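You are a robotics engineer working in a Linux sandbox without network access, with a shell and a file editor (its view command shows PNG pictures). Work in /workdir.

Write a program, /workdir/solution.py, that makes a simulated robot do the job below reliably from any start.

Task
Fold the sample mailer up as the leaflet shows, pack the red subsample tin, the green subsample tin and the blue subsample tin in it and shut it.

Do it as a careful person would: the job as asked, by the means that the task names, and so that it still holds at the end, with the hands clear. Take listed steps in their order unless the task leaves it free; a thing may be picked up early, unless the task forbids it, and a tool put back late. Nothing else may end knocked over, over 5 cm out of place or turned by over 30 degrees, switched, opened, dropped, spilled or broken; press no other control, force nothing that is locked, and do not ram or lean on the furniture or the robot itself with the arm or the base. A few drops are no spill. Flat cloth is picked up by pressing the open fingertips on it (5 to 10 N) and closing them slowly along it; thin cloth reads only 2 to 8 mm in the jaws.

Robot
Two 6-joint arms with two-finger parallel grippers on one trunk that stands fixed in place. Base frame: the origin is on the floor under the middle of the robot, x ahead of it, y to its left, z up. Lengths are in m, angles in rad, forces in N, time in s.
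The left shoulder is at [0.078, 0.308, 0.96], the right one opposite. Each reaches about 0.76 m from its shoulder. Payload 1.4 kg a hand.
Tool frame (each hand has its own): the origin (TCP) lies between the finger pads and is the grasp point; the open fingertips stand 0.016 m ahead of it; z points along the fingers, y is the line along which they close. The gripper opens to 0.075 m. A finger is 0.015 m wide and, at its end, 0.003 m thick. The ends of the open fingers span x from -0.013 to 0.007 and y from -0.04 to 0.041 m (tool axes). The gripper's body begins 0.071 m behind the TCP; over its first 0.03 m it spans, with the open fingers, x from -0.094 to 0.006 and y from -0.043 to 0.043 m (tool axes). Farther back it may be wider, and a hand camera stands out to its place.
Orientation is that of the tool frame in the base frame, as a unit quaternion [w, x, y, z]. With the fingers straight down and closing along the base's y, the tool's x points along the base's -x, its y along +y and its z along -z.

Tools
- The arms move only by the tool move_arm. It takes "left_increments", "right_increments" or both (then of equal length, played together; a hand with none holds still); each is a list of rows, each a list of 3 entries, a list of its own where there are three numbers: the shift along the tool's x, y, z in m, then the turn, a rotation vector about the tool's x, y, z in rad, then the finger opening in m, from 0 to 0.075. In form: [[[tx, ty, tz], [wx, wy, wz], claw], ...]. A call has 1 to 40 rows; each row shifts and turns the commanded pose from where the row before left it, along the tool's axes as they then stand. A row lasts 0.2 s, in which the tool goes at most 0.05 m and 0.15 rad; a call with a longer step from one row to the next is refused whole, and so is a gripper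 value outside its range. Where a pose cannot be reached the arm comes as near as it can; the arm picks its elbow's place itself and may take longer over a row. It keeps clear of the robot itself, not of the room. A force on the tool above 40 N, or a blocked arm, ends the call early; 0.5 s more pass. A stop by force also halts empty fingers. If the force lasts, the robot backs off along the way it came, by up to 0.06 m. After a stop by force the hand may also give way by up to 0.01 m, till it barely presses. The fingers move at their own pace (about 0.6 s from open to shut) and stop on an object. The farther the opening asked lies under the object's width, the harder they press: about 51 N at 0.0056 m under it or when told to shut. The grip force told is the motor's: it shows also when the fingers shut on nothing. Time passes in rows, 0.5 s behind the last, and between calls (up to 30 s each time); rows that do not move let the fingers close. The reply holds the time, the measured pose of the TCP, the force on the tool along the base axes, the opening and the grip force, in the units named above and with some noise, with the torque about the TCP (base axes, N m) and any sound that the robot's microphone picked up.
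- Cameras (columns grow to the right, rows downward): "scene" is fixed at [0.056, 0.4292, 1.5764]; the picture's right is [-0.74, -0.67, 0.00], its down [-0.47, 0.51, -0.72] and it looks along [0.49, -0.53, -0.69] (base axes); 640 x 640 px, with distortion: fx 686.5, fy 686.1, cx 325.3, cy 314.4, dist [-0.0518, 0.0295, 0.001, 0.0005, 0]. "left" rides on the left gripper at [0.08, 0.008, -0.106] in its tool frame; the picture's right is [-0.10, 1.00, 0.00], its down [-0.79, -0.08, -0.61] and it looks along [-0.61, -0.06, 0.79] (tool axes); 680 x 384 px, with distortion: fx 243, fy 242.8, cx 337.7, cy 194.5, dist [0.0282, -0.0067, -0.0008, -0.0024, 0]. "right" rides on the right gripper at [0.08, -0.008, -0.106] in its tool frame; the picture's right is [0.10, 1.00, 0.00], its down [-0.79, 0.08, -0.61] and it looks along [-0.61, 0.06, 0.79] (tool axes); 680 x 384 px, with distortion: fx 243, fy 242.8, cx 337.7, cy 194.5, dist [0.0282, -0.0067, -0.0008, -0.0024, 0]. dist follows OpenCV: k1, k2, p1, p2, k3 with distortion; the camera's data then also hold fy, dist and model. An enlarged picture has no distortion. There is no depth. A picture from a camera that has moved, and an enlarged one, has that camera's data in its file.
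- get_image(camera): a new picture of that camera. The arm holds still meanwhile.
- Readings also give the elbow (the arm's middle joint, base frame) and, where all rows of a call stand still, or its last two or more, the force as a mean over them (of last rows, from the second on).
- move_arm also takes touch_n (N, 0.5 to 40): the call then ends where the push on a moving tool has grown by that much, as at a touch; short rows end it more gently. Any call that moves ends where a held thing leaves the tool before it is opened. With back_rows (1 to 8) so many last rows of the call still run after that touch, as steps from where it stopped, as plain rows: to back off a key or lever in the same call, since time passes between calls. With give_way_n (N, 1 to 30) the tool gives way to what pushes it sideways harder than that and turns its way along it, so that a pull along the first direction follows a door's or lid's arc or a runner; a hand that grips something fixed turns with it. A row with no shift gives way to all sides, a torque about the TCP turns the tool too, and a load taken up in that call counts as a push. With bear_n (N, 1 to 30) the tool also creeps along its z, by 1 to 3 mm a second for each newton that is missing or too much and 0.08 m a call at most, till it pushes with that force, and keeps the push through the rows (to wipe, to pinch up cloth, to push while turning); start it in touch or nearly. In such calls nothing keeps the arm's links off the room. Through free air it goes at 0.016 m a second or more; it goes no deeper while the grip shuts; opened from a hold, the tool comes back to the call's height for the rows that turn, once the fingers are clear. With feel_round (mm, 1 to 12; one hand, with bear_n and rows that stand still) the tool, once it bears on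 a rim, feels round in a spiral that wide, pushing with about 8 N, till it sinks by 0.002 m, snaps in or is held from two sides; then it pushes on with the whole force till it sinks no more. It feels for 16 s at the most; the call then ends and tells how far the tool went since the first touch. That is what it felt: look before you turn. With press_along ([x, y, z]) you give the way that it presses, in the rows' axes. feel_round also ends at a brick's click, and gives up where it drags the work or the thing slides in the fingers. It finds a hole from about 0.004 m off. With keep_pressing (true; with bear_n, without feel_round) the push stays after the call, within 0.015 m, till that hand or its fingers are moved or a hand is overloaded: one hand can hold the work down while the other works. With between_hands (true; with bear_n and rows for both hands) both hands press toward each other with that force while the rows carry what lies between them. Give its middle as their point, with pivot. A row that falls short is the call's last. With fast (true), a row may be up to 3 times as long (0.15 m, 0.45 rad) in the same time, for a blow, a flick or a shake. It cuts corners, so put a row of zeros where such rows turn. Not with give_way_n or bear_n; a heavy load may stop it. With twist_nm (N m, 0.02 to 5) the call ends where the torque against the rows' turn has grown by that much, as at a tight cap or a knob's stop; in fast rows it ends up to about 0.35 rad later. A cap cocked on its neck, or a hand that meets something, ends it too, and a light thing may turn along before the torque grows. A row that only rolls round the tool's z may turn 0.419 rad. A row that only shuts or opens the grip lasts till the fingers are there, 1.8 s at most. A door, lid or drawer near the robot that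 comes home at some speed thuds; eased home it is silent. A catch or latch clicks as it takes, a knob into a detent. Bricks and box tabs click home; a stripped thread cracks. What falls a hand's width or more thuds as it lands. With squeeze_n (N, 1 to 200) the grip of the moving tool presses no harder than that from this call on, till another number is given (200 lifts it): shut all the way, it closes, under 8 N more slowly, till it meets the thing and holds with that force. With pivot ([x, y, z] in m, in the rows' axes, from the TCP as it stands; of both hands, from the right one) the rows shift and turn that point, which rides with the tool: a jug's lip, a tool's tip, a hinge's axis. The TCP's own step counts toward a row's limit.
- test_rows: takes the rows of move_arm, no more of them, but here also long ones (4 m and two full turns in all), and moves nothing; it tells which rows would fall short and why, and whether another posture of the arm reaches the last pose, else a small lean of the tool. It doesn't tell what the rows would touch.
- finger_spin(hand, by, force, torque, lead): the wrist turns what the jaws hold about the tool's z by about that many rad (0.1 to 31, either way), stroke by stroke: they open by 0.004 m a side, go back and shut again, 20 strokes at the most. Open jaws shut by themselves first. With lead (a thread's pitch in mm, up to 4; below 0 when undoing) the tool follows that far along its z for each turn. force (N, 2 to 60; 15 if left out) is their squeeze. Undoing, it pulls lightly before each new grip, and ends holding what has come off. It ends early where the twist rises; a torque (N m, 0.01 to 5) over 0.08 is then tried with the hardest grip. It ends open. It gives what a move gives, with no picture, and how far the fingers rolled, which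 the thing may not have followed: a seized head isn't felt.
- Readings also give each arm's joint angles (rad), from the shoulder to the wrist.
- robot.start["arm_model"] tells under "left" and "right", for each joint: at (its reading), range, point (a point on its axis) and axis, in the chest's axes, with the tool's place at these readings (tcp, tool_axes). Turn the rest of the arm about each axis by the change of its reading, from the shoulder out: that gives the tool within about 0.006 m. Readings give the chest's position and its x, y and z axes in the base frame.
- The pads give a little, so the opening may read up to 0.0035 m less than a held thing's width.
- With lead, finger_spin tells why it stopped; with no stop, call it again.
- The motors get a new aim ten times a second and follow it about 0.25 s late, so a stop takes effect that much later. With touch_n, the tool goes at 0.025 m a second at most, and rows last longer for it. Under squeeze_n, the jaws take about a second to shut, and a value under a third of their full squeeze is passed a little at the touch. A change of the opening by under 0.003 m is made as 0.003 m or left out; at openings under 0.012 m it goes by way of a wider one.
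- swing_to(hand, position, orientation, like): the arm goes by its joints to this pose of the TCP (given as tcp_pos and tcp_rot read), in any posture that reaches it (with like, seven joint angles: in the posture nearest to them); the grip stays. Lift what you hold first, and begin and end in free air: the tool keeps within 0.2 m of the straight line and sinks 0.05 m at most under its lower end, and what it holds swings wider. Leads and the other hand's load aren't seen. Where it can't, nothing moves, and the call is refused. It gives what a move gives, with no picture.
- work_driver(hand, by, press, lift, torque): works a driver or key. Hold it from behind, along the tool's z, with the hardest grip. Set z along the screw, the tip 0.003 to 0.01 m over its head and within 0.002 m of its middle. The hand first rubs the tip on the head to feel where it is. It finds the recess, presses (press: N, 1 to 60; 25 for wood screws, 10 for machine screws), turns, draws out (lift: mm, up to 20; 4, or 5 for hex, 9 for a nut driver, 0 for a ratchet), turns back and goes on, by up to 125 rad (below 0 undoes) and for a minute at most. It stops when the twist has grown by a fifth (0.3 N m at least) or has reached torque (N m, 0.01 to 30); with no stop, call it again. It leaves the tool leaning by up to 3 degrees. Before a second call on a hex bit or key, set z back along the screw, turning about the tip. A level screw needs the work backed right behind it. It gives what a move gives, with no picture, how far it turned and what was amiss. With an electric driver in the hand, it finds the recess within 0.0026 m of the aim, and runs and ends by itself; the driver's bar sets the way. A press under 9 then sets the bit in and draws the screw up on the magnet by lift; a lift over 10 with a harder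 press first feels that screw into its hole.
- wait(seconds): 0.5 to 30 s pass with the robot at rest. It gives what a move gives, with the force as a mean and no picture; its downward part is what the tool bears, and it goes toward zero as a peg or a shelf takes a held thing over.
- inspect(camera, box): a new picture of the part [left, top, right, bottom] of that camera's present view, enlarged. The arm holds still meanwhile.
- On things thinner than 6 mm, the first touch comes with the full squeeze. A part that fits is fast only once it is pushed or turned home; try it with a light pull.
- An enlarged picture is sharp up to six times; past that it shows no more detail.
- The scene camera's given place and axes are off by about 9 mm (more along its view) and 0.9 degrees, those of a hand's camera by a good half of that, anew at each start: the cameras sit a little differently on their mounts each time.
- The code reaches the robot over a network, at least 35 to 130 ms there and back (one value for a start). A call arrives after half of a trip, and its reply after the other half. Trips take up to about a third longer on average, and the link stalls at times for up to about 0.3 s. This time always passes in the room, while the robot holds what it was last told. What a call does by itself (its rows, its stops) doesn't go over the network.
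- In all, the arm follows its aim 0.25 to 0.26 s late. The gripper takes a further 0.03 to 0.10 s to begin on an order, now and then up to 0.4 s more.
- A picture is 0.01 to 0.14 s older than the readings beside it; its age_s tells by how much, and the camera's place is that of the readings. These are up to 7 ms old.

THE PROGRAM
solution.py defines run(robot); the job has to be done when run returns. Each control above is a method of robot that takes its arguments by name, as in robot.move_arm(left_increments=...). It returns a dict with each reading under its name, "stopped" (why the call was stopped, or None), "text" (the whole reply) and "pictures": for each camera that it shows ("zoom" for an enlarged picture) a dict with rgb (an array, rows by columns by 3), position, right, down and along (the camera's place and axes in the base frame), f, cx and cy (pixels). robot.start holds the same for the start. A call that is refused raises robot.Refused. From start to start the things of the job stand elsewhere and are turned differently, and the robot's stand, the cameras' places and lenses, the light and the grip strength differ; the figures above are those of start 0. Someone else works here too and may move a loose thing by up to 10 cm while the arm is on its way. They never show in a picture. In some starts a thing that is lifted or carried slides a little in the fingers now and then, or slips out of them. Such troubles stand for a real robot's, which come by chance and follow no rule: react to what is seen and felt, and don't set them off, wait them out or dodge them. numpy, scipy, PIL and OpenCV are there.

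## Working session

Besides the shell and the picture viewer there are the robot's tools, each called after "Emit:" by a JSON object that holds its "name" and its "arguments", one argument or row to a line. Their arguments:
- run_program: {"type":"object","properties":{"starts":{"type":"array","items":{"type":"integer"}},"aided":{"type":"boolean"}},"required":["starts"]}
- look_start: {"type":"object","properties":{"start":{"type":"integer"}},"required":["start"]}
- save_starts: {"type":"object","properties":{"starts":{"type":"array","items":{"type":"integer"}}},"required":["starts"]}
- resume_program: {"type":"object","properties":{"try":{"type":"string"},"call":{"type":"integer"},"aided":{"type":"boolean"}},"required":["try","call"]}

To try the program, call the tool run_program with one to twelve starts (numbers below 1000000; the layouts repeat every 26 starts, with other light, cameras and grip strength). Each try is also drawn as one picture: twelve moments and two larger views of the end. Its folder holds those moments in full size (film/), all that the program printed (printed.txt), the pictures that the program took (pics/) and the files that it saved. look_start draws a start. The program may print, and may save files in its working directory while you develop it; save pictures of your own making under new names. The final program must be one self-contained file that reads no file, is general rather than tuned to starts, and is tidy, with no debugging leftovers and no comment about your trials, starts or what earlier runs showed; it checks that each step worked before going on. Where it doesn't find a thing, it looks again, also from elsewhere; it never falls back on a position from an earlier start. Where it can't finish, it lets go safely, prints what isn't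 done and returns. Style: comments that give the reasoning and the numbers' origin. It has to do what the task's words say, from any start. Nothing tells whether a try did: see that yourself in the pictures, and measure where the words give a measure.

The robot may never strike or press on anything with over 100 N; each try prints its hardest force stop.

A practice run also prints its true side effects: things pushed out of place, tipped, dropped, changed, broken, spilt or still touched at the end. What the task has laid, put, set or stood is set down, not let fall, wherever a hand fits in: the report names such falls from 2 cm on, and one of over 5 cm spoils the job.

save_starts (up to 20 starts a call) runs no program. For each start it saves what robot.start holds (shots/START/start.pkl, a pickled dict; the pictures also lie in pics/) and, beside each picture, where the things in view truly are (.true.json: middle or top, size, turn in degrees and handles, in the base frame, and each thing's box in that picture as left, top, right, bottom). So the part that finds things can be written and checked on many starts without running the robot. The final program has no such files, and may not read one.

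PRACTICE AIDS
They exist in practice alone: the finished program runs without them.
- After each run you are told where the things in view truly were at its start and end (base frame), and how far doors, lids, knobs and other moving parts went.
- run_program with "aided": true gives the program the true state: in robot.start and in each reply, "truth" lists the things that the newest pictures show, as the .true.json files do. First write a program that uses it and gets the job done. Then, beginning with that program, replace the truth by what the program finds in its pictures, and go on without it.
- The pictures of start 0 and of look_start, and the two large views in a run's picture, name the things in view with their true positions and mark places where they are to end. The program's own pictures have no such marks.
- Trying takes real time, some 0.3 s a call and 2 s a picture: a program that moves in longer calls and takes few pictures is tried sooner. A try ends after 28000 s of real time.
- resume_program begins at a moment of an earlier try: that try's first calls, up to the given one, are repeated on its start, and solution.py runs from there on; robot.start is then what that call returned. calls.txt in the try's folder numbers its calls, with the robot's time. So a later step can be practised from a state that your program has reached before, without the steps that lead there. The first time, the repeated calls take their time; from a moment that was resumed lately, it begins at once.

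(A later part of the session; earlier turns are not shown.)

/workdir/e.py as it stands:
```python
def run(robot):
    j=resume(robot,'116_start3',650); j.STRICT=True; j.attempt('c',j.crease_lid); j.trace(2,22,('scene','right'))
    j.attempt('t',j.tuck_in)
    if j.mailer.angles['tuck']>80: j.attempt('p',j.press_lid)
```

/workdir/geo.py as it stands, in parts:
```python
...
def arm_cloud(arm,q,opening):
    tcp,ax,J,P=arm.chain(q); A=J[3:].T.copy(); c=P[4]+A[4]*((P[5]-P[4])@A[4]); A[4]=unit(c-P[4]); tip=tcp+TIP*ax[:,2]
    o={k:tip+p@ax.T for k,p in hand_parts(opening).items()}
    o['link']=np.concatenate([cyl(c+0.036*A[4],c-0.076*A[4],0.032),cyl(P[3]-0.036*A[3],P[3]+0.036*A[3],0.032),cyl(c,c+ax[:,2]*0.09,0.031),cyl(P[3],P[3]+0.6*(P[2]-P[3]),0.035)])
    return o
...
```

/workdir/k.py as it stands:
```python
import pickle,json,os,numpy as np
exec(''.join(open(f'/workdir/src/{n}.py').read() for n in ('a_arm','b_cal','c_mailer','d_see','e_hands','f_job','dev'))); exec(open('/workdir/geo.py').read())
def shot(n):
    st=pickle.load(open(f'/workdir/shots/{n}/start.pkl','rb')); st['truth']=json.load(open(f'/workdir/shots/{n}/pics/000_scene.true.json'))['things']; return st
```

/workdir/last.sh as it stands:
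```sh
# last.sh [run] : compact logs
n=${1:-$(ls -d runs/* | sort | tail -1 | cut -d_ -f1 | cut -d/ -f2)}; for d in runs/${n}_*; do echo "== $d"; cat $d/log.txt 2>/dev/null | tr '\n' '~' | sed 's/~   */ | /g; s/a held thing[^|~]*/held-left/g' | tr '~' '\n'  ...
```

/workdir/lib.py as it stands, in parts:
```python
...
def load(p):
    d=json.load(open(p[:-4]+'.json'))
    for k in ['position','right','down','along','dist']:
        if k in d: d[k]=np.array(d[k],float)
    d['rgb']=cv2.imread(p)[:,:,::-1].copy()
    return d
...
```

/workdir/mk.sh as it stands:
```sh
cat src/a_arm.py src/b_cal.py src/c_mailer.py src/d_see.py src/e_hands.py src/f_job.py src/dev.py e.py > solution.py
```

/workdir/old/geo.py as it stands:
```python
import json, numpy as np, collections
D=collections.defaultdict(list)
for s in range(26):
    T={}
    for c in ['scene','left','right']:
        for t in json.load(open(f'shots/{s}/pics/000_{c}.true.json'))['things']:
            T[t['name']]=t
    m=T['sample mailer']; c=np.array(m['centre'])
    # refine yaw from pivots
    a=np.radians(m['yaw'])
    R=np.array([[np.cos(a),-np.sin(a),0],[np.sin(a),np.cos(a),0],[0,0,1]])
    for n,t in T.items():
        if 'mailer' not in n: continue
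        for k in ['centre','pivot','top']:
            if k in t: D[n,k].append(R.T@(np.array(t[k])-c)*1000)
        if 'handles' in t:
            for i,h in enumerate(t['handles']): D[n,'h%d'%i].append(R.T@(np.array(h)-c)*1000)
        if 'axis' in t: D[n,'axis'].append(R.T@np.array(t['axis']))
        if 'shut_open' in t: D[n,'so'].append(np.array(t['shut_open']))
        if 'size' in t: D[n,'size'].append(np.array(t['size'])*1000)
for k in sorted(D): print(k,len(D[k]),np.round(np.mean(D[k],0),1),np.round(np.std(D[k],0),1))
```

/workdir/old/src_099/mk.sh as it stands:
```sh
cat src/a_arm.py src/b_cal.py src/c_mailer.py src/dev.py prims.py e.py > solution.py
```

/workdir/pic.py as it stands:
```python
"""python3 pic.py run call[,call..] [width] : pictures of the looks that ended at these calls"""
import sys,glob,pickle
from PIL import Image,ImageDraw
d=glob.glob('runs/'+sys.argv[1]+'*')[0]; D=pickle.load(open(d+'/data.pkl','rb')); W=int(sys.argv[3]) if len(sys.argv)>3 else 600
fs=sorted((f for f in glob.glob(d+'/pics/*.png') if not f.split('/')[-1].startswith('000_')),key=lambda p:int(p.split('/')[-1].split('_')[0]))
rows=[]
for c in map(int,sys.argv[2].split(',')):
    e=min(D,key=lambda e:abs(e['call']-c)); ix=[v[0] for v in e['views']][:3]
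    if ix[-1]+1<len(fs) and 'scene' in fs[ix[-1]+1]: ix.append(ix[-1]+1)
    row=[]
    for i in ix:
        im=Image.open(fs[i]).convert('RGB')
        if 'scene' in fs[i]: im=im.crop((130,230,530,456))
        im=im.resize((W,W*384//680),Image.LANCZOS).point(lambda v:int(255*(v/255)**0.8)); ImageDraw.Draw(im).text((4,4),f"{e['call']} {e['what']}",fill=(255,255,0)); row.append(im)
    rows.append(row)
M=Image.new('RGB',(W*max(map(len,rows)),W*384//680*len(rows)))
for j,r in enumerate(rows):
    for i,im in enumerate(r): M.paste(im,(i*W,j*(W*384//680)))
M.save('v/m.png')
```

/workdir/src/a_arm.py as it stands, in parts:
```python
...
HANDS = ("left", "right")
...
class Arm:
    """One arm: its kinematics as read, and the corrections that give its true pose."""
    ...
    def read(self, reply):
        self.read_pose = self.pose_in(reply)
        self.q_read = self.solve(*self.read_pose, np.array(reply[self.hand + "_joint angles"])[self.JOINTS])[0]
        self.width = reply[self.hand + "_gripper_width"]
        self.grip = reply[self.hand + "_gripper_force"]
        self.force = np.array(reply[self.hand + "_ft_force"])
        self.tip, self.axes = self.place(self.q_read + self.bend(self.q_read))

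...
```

View /workdir/v/m.png

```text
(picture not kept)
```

```bash
cd /workdir; cat src/d_see.py
```

```text
# ---------------------------------------------------------------- seeing the folds

def outline_samples(spacing=8.0):
    """Points along both faces' edges of all panels: panel, place (mm), direction, and whether on its crease."""
    rows = []
    for number, (name, (parent, way, crease, outline)) in enumerate(PANELS.items()):
        children = [(way, crease) for mother, way, crease, _ in PANELS.values() if mother == name]
        for a, b in zip(np.array(outline), np.roll(outline, -1, 0)):
            count, middle = max(1, round(np.linalg.norm(b - a) / spacing)), (a + b) / 2
            if not any(abs(middle @ way - crease) < 0.5 for way, crease in children):
                creased = parent is not None and abs(middle @ way - crease) < 0.5
                rows += [(number, [*(a + (b - a) * (k + 0.5) / count), face], [*(b - a) / count, 0], creased)
                         for k in range(count) for face in (1.4, -1.4)]
    return [np.array(column) for column in zip(*rows)]


EDGE_PANEL, EDGE_PLACE, EDGE_ALONG, EDGE_CREASED = outline_samples()
# Every outline is given ten corners, by splitting its last side, so that all are worked on at once.
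OUTLINES = np.array([[(*corner, 0) for corner in [*outline, *np.linspace(outline[-1], outline[0], 12 - len(outline))[1:-1]]]
                     for *_, outline in PANELS.values()]) / 1000


class Shape:
    """The mailer's panels and edges in the base frame."""

    def __init__(self, mailer):
        axes, origins = (np.array(column) for column in zip(*map(mailer.frame, PANELS)))
        self.corners = OUTLINES @ axes.transpose(0, 2, 1) + origins[:, None]
        self.normals = axes[:, :, 2]
        self.points = np.einsum("nij,nj->ni", axes[EDGE_PANEL], EDGE_PLACE / 1000) + origins[EDGE_PANEL]
        self.along = np.einsum("nij,nj->ni", axes[EDGE_PANEL], EDGE_ALONG / 1000)
        # A crease shows as an edge only once it is bent, and less surely than a cut.
        bent = np.abs([mailer.angles[name] for name in PANELS])[EDGE_PANEL]
        self.weights = np.where(EDGE_CREASED, np.clip((bent - 15) / 30, 0, 0.7), 1)

    def across(self, eye, rays):
        """Per panel, which rays from the eye pass through it; and how far each panel's plane is from the eye."""
        corners = self.corners - eye
        heights = (corners[:, 0] * self.normals).sum(1)
        sides = np.cross(corners, np.roll(corners, -1, 1)) * np.sign(heights)[:, None, None]
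        return (sides.transpose(1, 0, 2).astype(np.float32) @ rays.T.astype(np.float32)).min(0) > 0, heights


def hand_hulls(arm, own):
    """Convex point sets that hold a hand's fingers and body, and for the other hand its wrist and camera."""
    def box(*spans):
        return np.array(list(itertools.product(*spans))) / 1000

    half = arm.width * 500
    parts = [np.concatenate([box((8, wide), (side * (half - 2), side * (half + thick)), (back,)) for back, wide, thick in pair])
             for side in (1, -1) for pair in (((3, -8, 4), (-40, -42, 15)), ((-40, -42, 15), (-62, -96, 29)))]
    parts.append(box((12, -96), (-50, 50), (-68, -110)))
    if not own:
        parts += [box((-38, 38), (-38, 38), (-100, -280)), box((0, 108), (-24, 24), (-112, -155))]
    return [arm.tip + part @ arm.axes.T for part in parts]


def tints(rgb):
    """Redness and, as its imaginary part, yellowness: log ratios of the channels, which shade leaves nearly alone."""
    return -np.diff(np.log(rgb + 2), axis=-1) @ np.array([1, 1j], np.complex64)


def grid(xs, ys, z=0.0):
    """Points over the table, z above it."""
    return np.stack(np.broadcast_arrays(np.array(xs)[:, None], np.array(ys), TABLE + z), -1)


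def table_tint(views):
    """How a camera renders the grey table: the commonest tint near neutral in the table's middle."""
    colours = []
    for view in views:
        pixels, shown = view.project(grid(np.arange(0.42, 0.62, 0.01), np.arange(-0.45, 0.4, 0.01)))
        colours.append(view.sample(pixels)[shown])
    colours = np.concatenate(colours)
    tint, grey = tints(colours[(colours.min(1) > 65) & (colours.max(1) < 235)]), 0.03 + 0.1j
    for window in (0.2, 0.15, 0.1, 0.07):
        grey = np.append(tint[np.abs(tint - grey) < window], grey).mean()
    return np.complex64(grey)


class Evidence:
    """What a picture says of where there is card and where edges run."""

    def __init__(self, view, grey, hulls):
        self.view = view
        self.free = np.ones(view.rgb.shape[:2], np.uint8)
        for hull in hulls:
            cv2.fillConvexPoly(self.free, cv2.convexHull(view.project(hull)[0].astype(np.int32)), 0)
        smooth = cv2.GaussianBlur(view.rgb, (0, 0), 1.6)
        self.tint, self.bright = tints(view.rgb) - grey, view.rgb.max(2)
        tint, bright = tints(smooth) - grey, smooth[..., 1]
        # By this measure card is 0.09 to 0.2 browner than the table; floor and walls 0.04, the table's rim 0.3.
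        brown = tint.real - 0.3 * tint.imag
        exposed = np.clip(np.minimum(bright - 12, 252 - smooth[..., 0]) / 25, 0, 1)
        self.card = np.clip(np.minimum(brown - 0.055, 0.24 - brown) / 0.025, -1, 1) * exposed * self.free
        row, column = np.nonzero(self.card[3::7, 3::7])
        self.rays, self.ray_card = view.rays(7 * np.c_[column, row] + 3), self.card[3::7, 3::7][row, column]
        # Slopes of brightness and of redness, as shares of the steepest slope nearby.
        slopes = np.dstack([cv2.Sobel(image, cv2.CV_32F, *order, scale=1 / 8) for image in (
            np.log(cv2.GaussianBlur(view.rgb.mean(2), (0, 0), 0.8) + 10), 2 * tint.real * bright / (bright + 25))
            for order in ((1, 0), (0, 1))])
        steep = np.linalg.norm(slopes, axis=2)
        self.slopes = slopes / (cv2.dilate(steep, np.ones((7, 7))) + 0.012 + 2 * np.median(steep))[..., None]

    def at(self, points, *images):
        """Whether points show, clear of the hands, and the images' values there (else 0)."""
        pixels, shown = self.view.project(points)
        column, row = np.moveaxis((pixels + 0.5) * shown[..., None], -1, 0).astype(int)
        shown &= self.free[row, column] > 0
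        return [shown] + [image[row, column] * shown for image in images]

    def edges(self, shape, eye, offsets):
        """The edge points that the picture shows, with their normals in it and their weights; and
        for offsets along the normals, how many pixels those are and how clear an edge runs there."""
        pixels, shown = self.view.project(shape.points, eye)
        index = np.flatnonzero(shown & (shape.weights > 0))
        index = index[self.free[tuple(pixels[index, ::-1].astype(int).T)] > 0]
        rays = shape.points[index] - eye
        through, heights = shape.across(eye, rays)
        index = index[~(through & ((shape.normals @ rays.T - heights[:, None]) * np.sign(heights)[:, None] > 0.0005)).any(0)]
        points, pixels = shape.points[index], pixels[index].astype(np.float32)
        along = (10 * (self.view.project(points + 0.1 * shape.along[index], eye)[0] - pixels)).astype(np.float32)
        length = np.linalg.norm(along, axis=1) + 1e-3
        normal = np.c_[along[:, 1], -along[:, 0]] / length[:, None]
        # What is near the camera shows a millimetre's error as more pixels.
        shifts = np.outer(offsets, np.maximum(1, self.view.picture["f"] / 1500 / np.linalg.norm(points - eye, axis=1))).astype(np.float32)
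        where = pixels + shifts[..., None] * normal
        slopes = cv2.remap(self.slopes, where[..., 0], where[..., 1], cv2.INTER_LINEAR) if len(index) else where[..., [0] * 4]
        clear = np.hypot((slopes[..., :2] * normal).sum(2), (slopes[..., 2:] * normal).sum(2))
        # Edges that fall on the same line of the picture share their weight.
        crowd = 1
        for way in (along / length[:, None] ** 2, normal / (shifts[-1] + 1.5)[:, None]):
            crowd = crowd * np.maximum(0, 1 - np.abs(pixels @ way.T - (pixels * way).sum(1)))
        weights = shape.weights[index] * np.minimum(length / 8, 1) / crowd.sum(1)
        return index, normal, weights, shifts, clear * (1 - 0.3 * (offsets / offsets[-1])[:, None] ** 2)

    def score(self, shape, eye, reach):
        _, _, weights, _, clear = self.edges(shape, eye, np.linspace(-reach, reach, 5))
        return 0.15 * self.ray_card @ shape.across(eye, self.rays)[0].any(0) + 2.2 * weights @ (clear.max(0) - 0.35)


# Turning a panel while the next one out keeps its bearing.
COUPLES = [("back", "lid"), ("lid", "tuck")] + [(f"{hand} {a}", f"{hand} {b}") for hand in HANDS
                                               for a, b in (("outer", "top"), ("outer", "inner"), ("top", "inner"))]


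class Fit:
    """The search for the pose and angles that explain the pictures best.

    It works on x, the departure from a guess: u and v (mm), yaw and the creases
    (degrees), and how far each camera truly lies from where it is reckoned (mm).
    """

    def __init__(self, evidence, guess, expected, fixed):
        self.evidence, self.guess = evidence, guess
        self.names = [name for name in PANELS if name != "base" and name not in fixed]
        self.worked = [name for name in self.names if name in expected]
        # A crease that was left alone has seldom moved by more than a few degrees.
        self.spread = np.r_[15, 15, 6, [12 if name in expected else 4 for name in self.names], [1.5] * 3 * len(evidence)]
        self.weight = np.r_[2, 2, 2, [1.5 if name in expected else 3 for name in self.names], [4] * 3 * len(evidence)]
        self.unit = dict(zip(["u", "v", "yaw", *self.names], np.eye(len(self.spread))))
        self.x, self.reach, self.top = 0 * self.spread, None, None

    def mailer(self, x):
        angles = {name: self.guess.angles[name] + change for name, change in zip(self.names, x[3:])}
        return Mailer(self.guess.at(x[0], x[1], 0), self.guess.yaw + x[2], {**self.guess.angles, **angles})

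    def eyes(self, x):
        return [evidence.view.place + slip / 1000 for evidence, slip in zip(self.evidence, x[len(self.unit):].reshape(-1, 3))]

    def score(self, x):
        shape = Shape(self.mailer(x))
        return (sum(evidence.score(shape, eye, self.reach) for evidence, eye in zip(self.evidence, self.eyes(x)))
                - self.weight @ np.log1p((x / self.spread) ** 2) - 3000 * max(0, TABLE - 0.001 - shape.corners[..., 2].min()))

    def within(self, reach):
        """Go on with edges counting within so many pixels."""
        self.reach = reach
        self.top = self.score(self.x)

    def consider(self, xs):
        scores = [self.score(x) for x in xs]
        better = max(scores) > self.top
        if better:
            self.top, self.x = max(scores), xs[int(np.argmax(scores))]
        return better

    def climb(self, *sizes):
        """Shift and turn the whole mailer in steps of so many mm, for as long as that helps."""
        for size in sizes:
            steps = size * np.array([self.unit["u"], self.unit["v"], self.unit["yaw"] / 2])
            while self.consider(self.x + np.r_[steps, -steps]):
                pass

    def scan(self, names, span):
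        """Try each of these creases over a span of degrees. Returns whether one has moved far."""
        before = self.x
        for change in [self.unit[name] for name in names] + [self.unit[a] - self.unit[b] for a, b in COUPLES if {a, b} <= set(names)]:
            self.consider(self.x + np.outer(np.arange(-span, span + 1, 4), change))
        return np.abs(self.x - before).max() > 6

    def drawn(self, x, reach):
        """One least-squares step that draws the edge points to the clearest edges near them."""
        shape = Shape(self.mailer(x))
        motion = np.array([Shape(self.mailer(x + 0.1 * unit)).points - shape.points for unit in self.unit.values()]) * 10
        stiffness = self.weight / (self.spread ** 2 + x ** 2)
        normal, right_side = np.diag(stiffness), -stiffness * x
        for number, (evidence, eye) in enumerate(zip(self.evidence, self.eyes(x))):
            index, across, weights, shifts, clear = evidence.edges(shape, eye, np.linspace(-reach, reach, 13))
            points = shape.points[index] + np.r_[np.zeros((1, 3)), np.eye(3) * 1e-4][:, None]
            pixels = evidence.view.project(points, eye)[0]
            gain = ((pixels[1:] - pixels[0]) * across).sum(2) * 1e4      # pixels along the normal per m
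            slopes = np.zeros((len(x), len(index)))
            slopes[:len(motion)] = np.einsum("knj,jn->kn", motion[:, index], gain)
            slopes[len(motion) + 3 * number:][:3] = -gain / 1000
            weights = weights * np.maximum(clear.max(0) - 0.3, 0) / shifts[-1] ** 2 * 3
            normal += slopes * weights @ slopes.T
            right_side += slopes @ (weights * shifts[clear.argmax(0), np.arange(len(index))])
        return x + np.linalg.solve(normal, right_side)

    def refine(self, *reaches):
        steps = [self.x]
        for reach in reaches:
            steps.append(self.drawn(steps[-1], reach))
        self.consider(steps[2:])

    def run(self):
        self.within(5)
        self.scan(self.worked, 60)
        self.climb(12, 6)
        self.scan(self.worked, 60)
        self.climb(6, 3)
        self.within(3)
        self.refine(8, 8, 6, 6, 4, 4)
        for _ in range(2):
            moved = self.scan(self.names, 48) | self.scan(self.worked, 108)
            self.refine(5, 4, 4, 3, 3)
            if not moved:
                break
        self.within(1.5)
        self.refine(3, 3, 2, 2, 2)
        return self

    def agreement(self):
        """The share of the fitted edges that lie on edges in the pictures."""
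        shape, offsets = Shape(self.mailer(self.x)), np.linspace(-2, 2, 5)
        edges = [evidence.edges(shape, eye, offsets) for evidence, eye in zip(self.evidence, self.eyes(self.x))]
        return sum(weights @ (clear.max(0) > 0.35) for _, _, weights, _, clear in edges) / (3 + sum(edge[2].sum() for edge in edges))


def find_flat(evidence, near, reach, swing):
    """Where the flat blank covers most card, within reach (m) and swing (degrees) of a pose.

    The cameras need not be calibrated: each may see it 20 mm from where the others do.
    """
    step, half, count = 0.005, 56, round(reach / 0.005)
    offsets = np.arange(-half - count, half + count + 1) * step
    table = grid(*(near.at(*MIDDLE)[:2, None] + offsets))
    maps = [each.at(table, each.card)[1].astype(np.float32) for each in evidence]
    best = -np.inf, None, None
    for yaw in near.yaw + np.arange(-swing, swing + 1, 3):
        blank = np.zeros((2 * half + 1,) * 2, np.float32)
        for corners in (OUTLINES - MIDDLE / 1000) @ rot("z", yaw).T:
            cv2.fillConvexPoly(blank, np.round(corners[:, 1::-1] / step + half).astype(np.int32), 1)
        covers = [cv2.matchTemplate(each, blank, cv2.TM_CCORR) for each in maps]
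        cover = sum(0.2 * each + 0.8 * cv2.dilate(each, np.ones((9, 9))) for each in covers)
        best = max(best, (cover.max(), wrap(yaw), np.unravel_index(cover.argmax(), cover.shape)))
    cover, yaw, (row, column) = best
    if cover < 0.25 * blank.sum():
        return None
    return Mailer(table[row + half, column + half] - rot("z", yaw) @ MIDDLE / 1000, yaw)


# ---------------------------------------------------------------- seeing the table and the tins

def front_edge(evidence):
    """The x of the table's front edge before the robot, found by its wooden rim, which is 10 mm wide."""
    xs, ys, best = np.arange(0.19, 0.45, 0.002), np.arange(-0.4, 0.35, 0.01), []
    for skew in np.arange(-0.08, 0.081, 0.01):
        points = grid(xs, ys) + np.outer(skew * (ys + 0.05), [1, 0, 0])
        step = 0
        for each in evidence:
            shown, tint, bright = each.at(points, each.tint, each.bright)
            step += ((tint.real > 0.3)[:-4] & (shown & (np.abs(tint) < 0.15) & (bright > 50))[4:]).sum(1)
        step = np.convolve(step, [1, 2, 3, 2, 1], "same")
        best.append((step.max(), xs[step.argmax() + 2] - 0.01))
    count, edge = max(best)
    if count < 200:
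        raise Trouble("the table's edge is not seen")
    return edge


def is_bare(evidence, spot, radius, covered):
    """Whether some picture shows nothing but plain table round a spot, apart from what is known to cover it."""
    steps = np.arange(-radius, radius + 0.001, 0.005)
    points = grid(spot[0] + steps, spot[1] + steps)
    points = points[(np.linalg.norm(points - spot, axis=2) <= radius) & ~covered(points)]
    for each in evidence:
        shown, tint, bright = each.at(points, each.tint, each.bright)
        if shown.all() and (not len(points) or np.abs(tint).max() < 0.13 and bright.min() > max(50, 0.72 * bright.max())):
            return True
    return False


# A tin is 42 mm wide and 19 high. Its lid has this tint against the table, round a white label 30 mm wide.
TIN_TOP = 0.019
LID_TINTS = {"red": 0.87 + 0.2j, "green": -0.43 + 0.48j, "blue": -0.31 - 0.5j}
COLOURS = tuple(LID_TINTS)


def lid_mask(evidence, colour):
    share = evidence.tint / LID_TINTS[colour]
    return (share.real > 0.38) & (np.abs(share.imag) < 0.45 * share.real) & (evidence.bright > 30) & (evidence.free > 0)


def tin_guesses(evidence, colour):
    """The places on the table where a picture has a patch of a lid's colour and about its size, likeliest first."""
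    view, guesses = evidence.view, []
    mask = cv2.morphologyEx(lid_mask(evidence, colour).astype(np.uint8), cv2.MORPH_CLOSE, np.ones((3, 3)))
    for outline in cv2.findContours(mask, cv2.RETR_EXTERNAL, cv2.CHAIN_APPROX_NONE)[0]:
        middle, sides, _ = cv2.minAreaRect(outline)
        ray = view.rays(np.array([middle]))[0]
        depth = (TABLE + 0.015 - view.place[2]) / min(ray[2], -1e-3)
        x, y, _ = view.place + depth * ray
        length, width = np.array([max(sides), min(sides)]) * depth / view.picture["f"]
        if 0.2 < x < 0.9 and -0.7 < y < 0.6 and 0.02 < length < 0.085 and width > 0.006:
            guesses.append((abs(length - 0.046), x, y))
    return [np.array([x, y, TABLE]) for _, x, y in sorted(guesses)]


def round_tin(point):
    return grid(point[0] + np.array([-0.05, 0.05]), point[1] + np.array([-0.05, 0.05]), TIN_TOP)


def tin_near(evidence, colour, guess):
    """Where within 35 mm of a guess a coloured ring lies round a plain label, and how plainly (up to 1)."""
    steps = np.arange(-56, 57) / 1000
    shown, lid = evidence.at(grid(guess[0] + steps, guess[1] + steps, TIN_TOP), lid_mask(evidence, colour))
    radius = np.hypot(*np.mgrid[-21:22, -21:22])

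    def share(image, region):
        return cv2.matchTemplate(image.astype(np.float32), (region / region.sum()).astype(np.float32), cv2.TM_CCORR)

    ring, label = (radius > 15.5) & (radius < 21), radius < 14.5
    plain = (share(lid, ring) - 1.5 * share(lid, label)) / np.maximum(share(shown, ring), 0.7)
    best = np.unravel_index(plain.argmax(), plain.shape)
    return np.r_[guess[:2] + (np.array(best) - 35) / 1000, TABLE], plain.max()
```

```bash
cd /workdir; echo 'def run(robot): begin(robot).go()' > e.py; sh mk.sh; python3 mock.py 14 c 2>&1 | cut -c1-200; sh last.sh 116 420 100 | sed -n '/start14/,/start17/p' | cut -c1-420
```

```text
14 ok calls 403 time 896 rows 2869 pics 96
    crack_back>crack_back:r LR 20
    raise_fron>raise_front:r shelf 19, LR 17
    raise_fron>raise_front/crank:r LR 12
    pack>pack/let_go:l front 0, left front ear 8, left outer 9, left top 3, left inner 4
    pack>pack:l lid 5, front 9, back 7, tuck 8, left inner 10, left wing 9
    pack>pack:r lid 7
== runs/116_start14
0 find the mailer and the tins | cal [6. 1.] 0.5 11 / 12 miss 1.8 | no red 33 | no red 34 | no red 35 | tins(9) r[0.65 0.25] g[0.68 0.1 ] b[ 0.55 -0.31] | edge 0.342 near 0 blank [ 0.42 -0.04] -94
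38 put the green tin aside | STOP 44 row 5 (left hand): force at 40 N (the reading | TROUBLE 44 stopped in row 5 (left hand): the force on th put_aside/pick_tin/_logged/move/send | 50 M4,1,2    
50 put the green tin aside | tins(4) g[ 0 -3]
67 calibrate the arms | cal [5. 1.] 0.5 16 / 16 miss 1.2 | no red 102 | no red 103 | tins(7) r[-3 -3] g[-1  0] b[ 0 -1]
106 crease the left side flap | 118 M4,1,3 liw=9   
118 crease the right side flap | 130 M2,0,3 riw=5   
130 crease the right side flap | 140 M2,0,3 riw=15   
140 crease the front wall | 150 M1,1,3 fw=7   
150 crease the back wall | 157 M3,1,3     | 173 M4,0,3 fw=11 bw=29   
173 raise the front wall | 192 M4,1,4 fw=51   
192 raise the back wall | 199 M4,1,4     | 225 M3,-3,3 bw=136 rlw=-18    | 239 M-3,2,3 bw=89 rbe=-20 rlw=-5 lbe=-20   
239 fold the right back ear in | 250 M-8,1,3 fw=86    | 262 M-8,-0,3 rbe=61   
262 fold the right back ear in | 272 M-9,0,2 bw=77 rbe=82   
272 fold the right front ear in | 286 M-9,1,3 rfe=83   
286 fold the left back ear in | 292 M-3,19,1 fw=52    | 300 M7,0,-1 fw=87    | 313 M7,1,-1 bw=87 lbe=58   
313 fold the left back ear in | 324 M6,2,-1 bw=78 lbe=83   
324 fold the left front ear in | 337 M5,3,-0 lfe=76   
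337 raise the left side wall | 356 M5,4,-0 lfe=83 low=48 lwt=3 liw=14   
356 stand the back wall up | 364 M5,4,-0 bw=86   
364 roll the left inner wall down till it clicks | 386 M5,4,-0 low=93 lwt=95 liw=54 lbe!89   | STOP 390 row 1 (left hand): the held thing left the to | SOUND 395 click | FAR 396 left hand out of reach, approached as far as the arm can row 1 (row 1: the arm would meet the other arm; short by 0.007 m and 0.017 rad) | TROUBLE 396 an arm fell short of its way roll_side/_logged/move/send | FAR 397 left hand out of reach, 
405 raise the right side wall | STOP 415 row 9 (left hand): the arm was blocked (forea | KEY 415 the left forearm leant on something, up to 13 N  | TROUBLE 415 stopped in row 9 (left hand): the arm was blo raise_side/hold_wall/_logged/move/send | 424 M-46,-33,-4 rfe=45  ag0.79 
424 raise the right side wall | 436 M-7,-4,0 fw=88  ag0.77  | 455 M-7,-5,0 row=-1 rwt=4 riw=19  ag0.78 
455 raise the right side wall | 475 M-7,-5,0 row=-2 rwt=6 riw=20  ag0.79 
475 raise the right side wall | 495 M-8,-5,0 row=-2 rwt=6 riw=20  ag0.78 
GIVEN UP cannot raise the right side wall
calls 495 pics 110 time 921 real 772
== runs/116_start17
```

```bash
cd /workdir; sed -n '/364 roll/,/424 raise/p' runs/116_start14/log.txt | cut -c1-260; python3 pic.py 116_start14 386,405,424,455 560; cat > t_lr.py <<'E'
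exec(open('k.py').read())
from scipy.spatial import cKDTree
M=pickle.load(open('runs/116_start14/moves.pkl','rb')); A={h:Arm(shot(14),h) for h in HANDS}; q={}
for x in M:
    q[x['h']]=x['q']+x['err']
    if 384<=x['call']<=400:
        C={h:arm_cloud(A[h],q[h],0.01) for h in HANDS}
        d=min((cKDTree(C['left'][a]).query(C['right'][b])[0].min(),a,b) for a in C['left'] for b in C['right'])
        print(x['call'],x['h'],x['by'],round(d[0]*1000),d[1:],np.round(q['left'],2),np.round(q['right'],2))
E
python3 t_lr.py
```

```text
364 roll the left inner wall down till it clicks
   386 M5,4,-0 low=93 lwt=95 liw=54 lbe!89  
  STOP 390 row 1 (left hand): the held thing left the to
  SOUND 395 click
  FAR 396 left hand out of reach, approached as far as the arm can row 1 (row 1: the arm would meet the other arm; short by 0.007 m and 0.017 rad)
  TROUBLE 396 an arm fell short of its way roll_side/_logged/move/send
  FAR 397 left hand out of reach, approached as far as the arm can row 1 (row 1: the arm would meet the other arm; short by 0.009 m and 0.017 rad)
  FAR 398 left hand out of reach, approached as far as the arm can row 1 (row 1: the arm would meet the other arm; short by 0.041 m and 0.07 rad)
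  FAR 399 left hand out of reach, approached as far as the arm can row 1 (row 1: the arm would meet the other arm; short by 0.047 m and 0.052 rad)
  FAR 400 right hand out of reach, approached as far as the arm can row 1 (row 1: the arm would meet the other arm; short by 0.006 m and 0.017 rad)
  FAR 401 right hand out of reach, approached as far as the arm can row 3 (row 3: the arm would meet the other arm; short by 0.012 m and 0.035 rad)
  FAR 402 right hand out of reach, approached as far as the arm can row 1 (row 1: the arm would meet the other arm; short by 0.036 m and 0.087 rad)
  STOP 403 row 4 (left hand): the held thing left the to
   405 M-42,11,6  rfe!44  
405 raise the right side wall
  STOP 415 row 9 (left hand): the arm was blocked (forea
  KEY 415 the left forearm leant on something, up to 13 N 
  TROUBLE 415 stopped in row 9 (left hand): the arm was blo raise_side/hold_wall/_logged/move/send
   424 M-46,-33,-4 rfe=45  ag0.79 
424 raise the right side wall
384 left ['roll_side', 'crank'] 59 ('body', 'body') [0.64 0.5  2.02 0.09 1.7  0.47] [ 0.44  0.45  2.18  0.2   1.03 -0.9 ]
387 left ['roll_side', 'latch'] 50 ('body', 'body') [0.69 0.53 1.96 0.16 1.81 0.53] [ 0.44  0.45  2.18  0.2   1.03 -0.9 ]
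388 left ['roll_side', 'latch'] 50 ('body', 'body') [0.69 0.53 1.96 0.16 1.81 0.53] [ 0.44  0.45  2.18  0.2   1.03 -0.9 ]
389 left ['roll_side', 'latch'] 50 ('body', 'body') [0.69 0.52 1.95 0.18 1.81 0.53] [ 0.44  0.45  2.18  0.2   1.03 -0.9 ]
391 right ['settle', 'send'] 48 ('body', 'body') [0.69 0.52 1.95 0.18 1.81 0.53] [ 0.45  0.44  2.19  0.17  1.04 -0.92]
392 left ['roll_side', 'latch'] 46 ('body', 'body') [0.7  0.51 1.93 0.24 1.82 0.52] [ 0.45  0.44  2.19  0.17  1.04 -0.92]
393 left ['roll_side', 'latch'] 25 ('body', 'body') [0.78 0.63 1.73 0.49 2.04 0.65] [ 0.45  0.44  2.19  0.17  1.04 -0.92]
394 left ['roll_side', 'latch'] 18 ('body', 'body') [0.81 0.69 1.64 0.6  2.11 0.69] [ 0.45  0.44  2.19  0.17  1.04 -0.92]
395 left ['roll_side', 'latch'] 11 ('body', 'body') [0.83 0.75 1.55 0.69 2.17 0.75] [ 0.45  0.44  2.19  0.17  1.04 -0.92]
```

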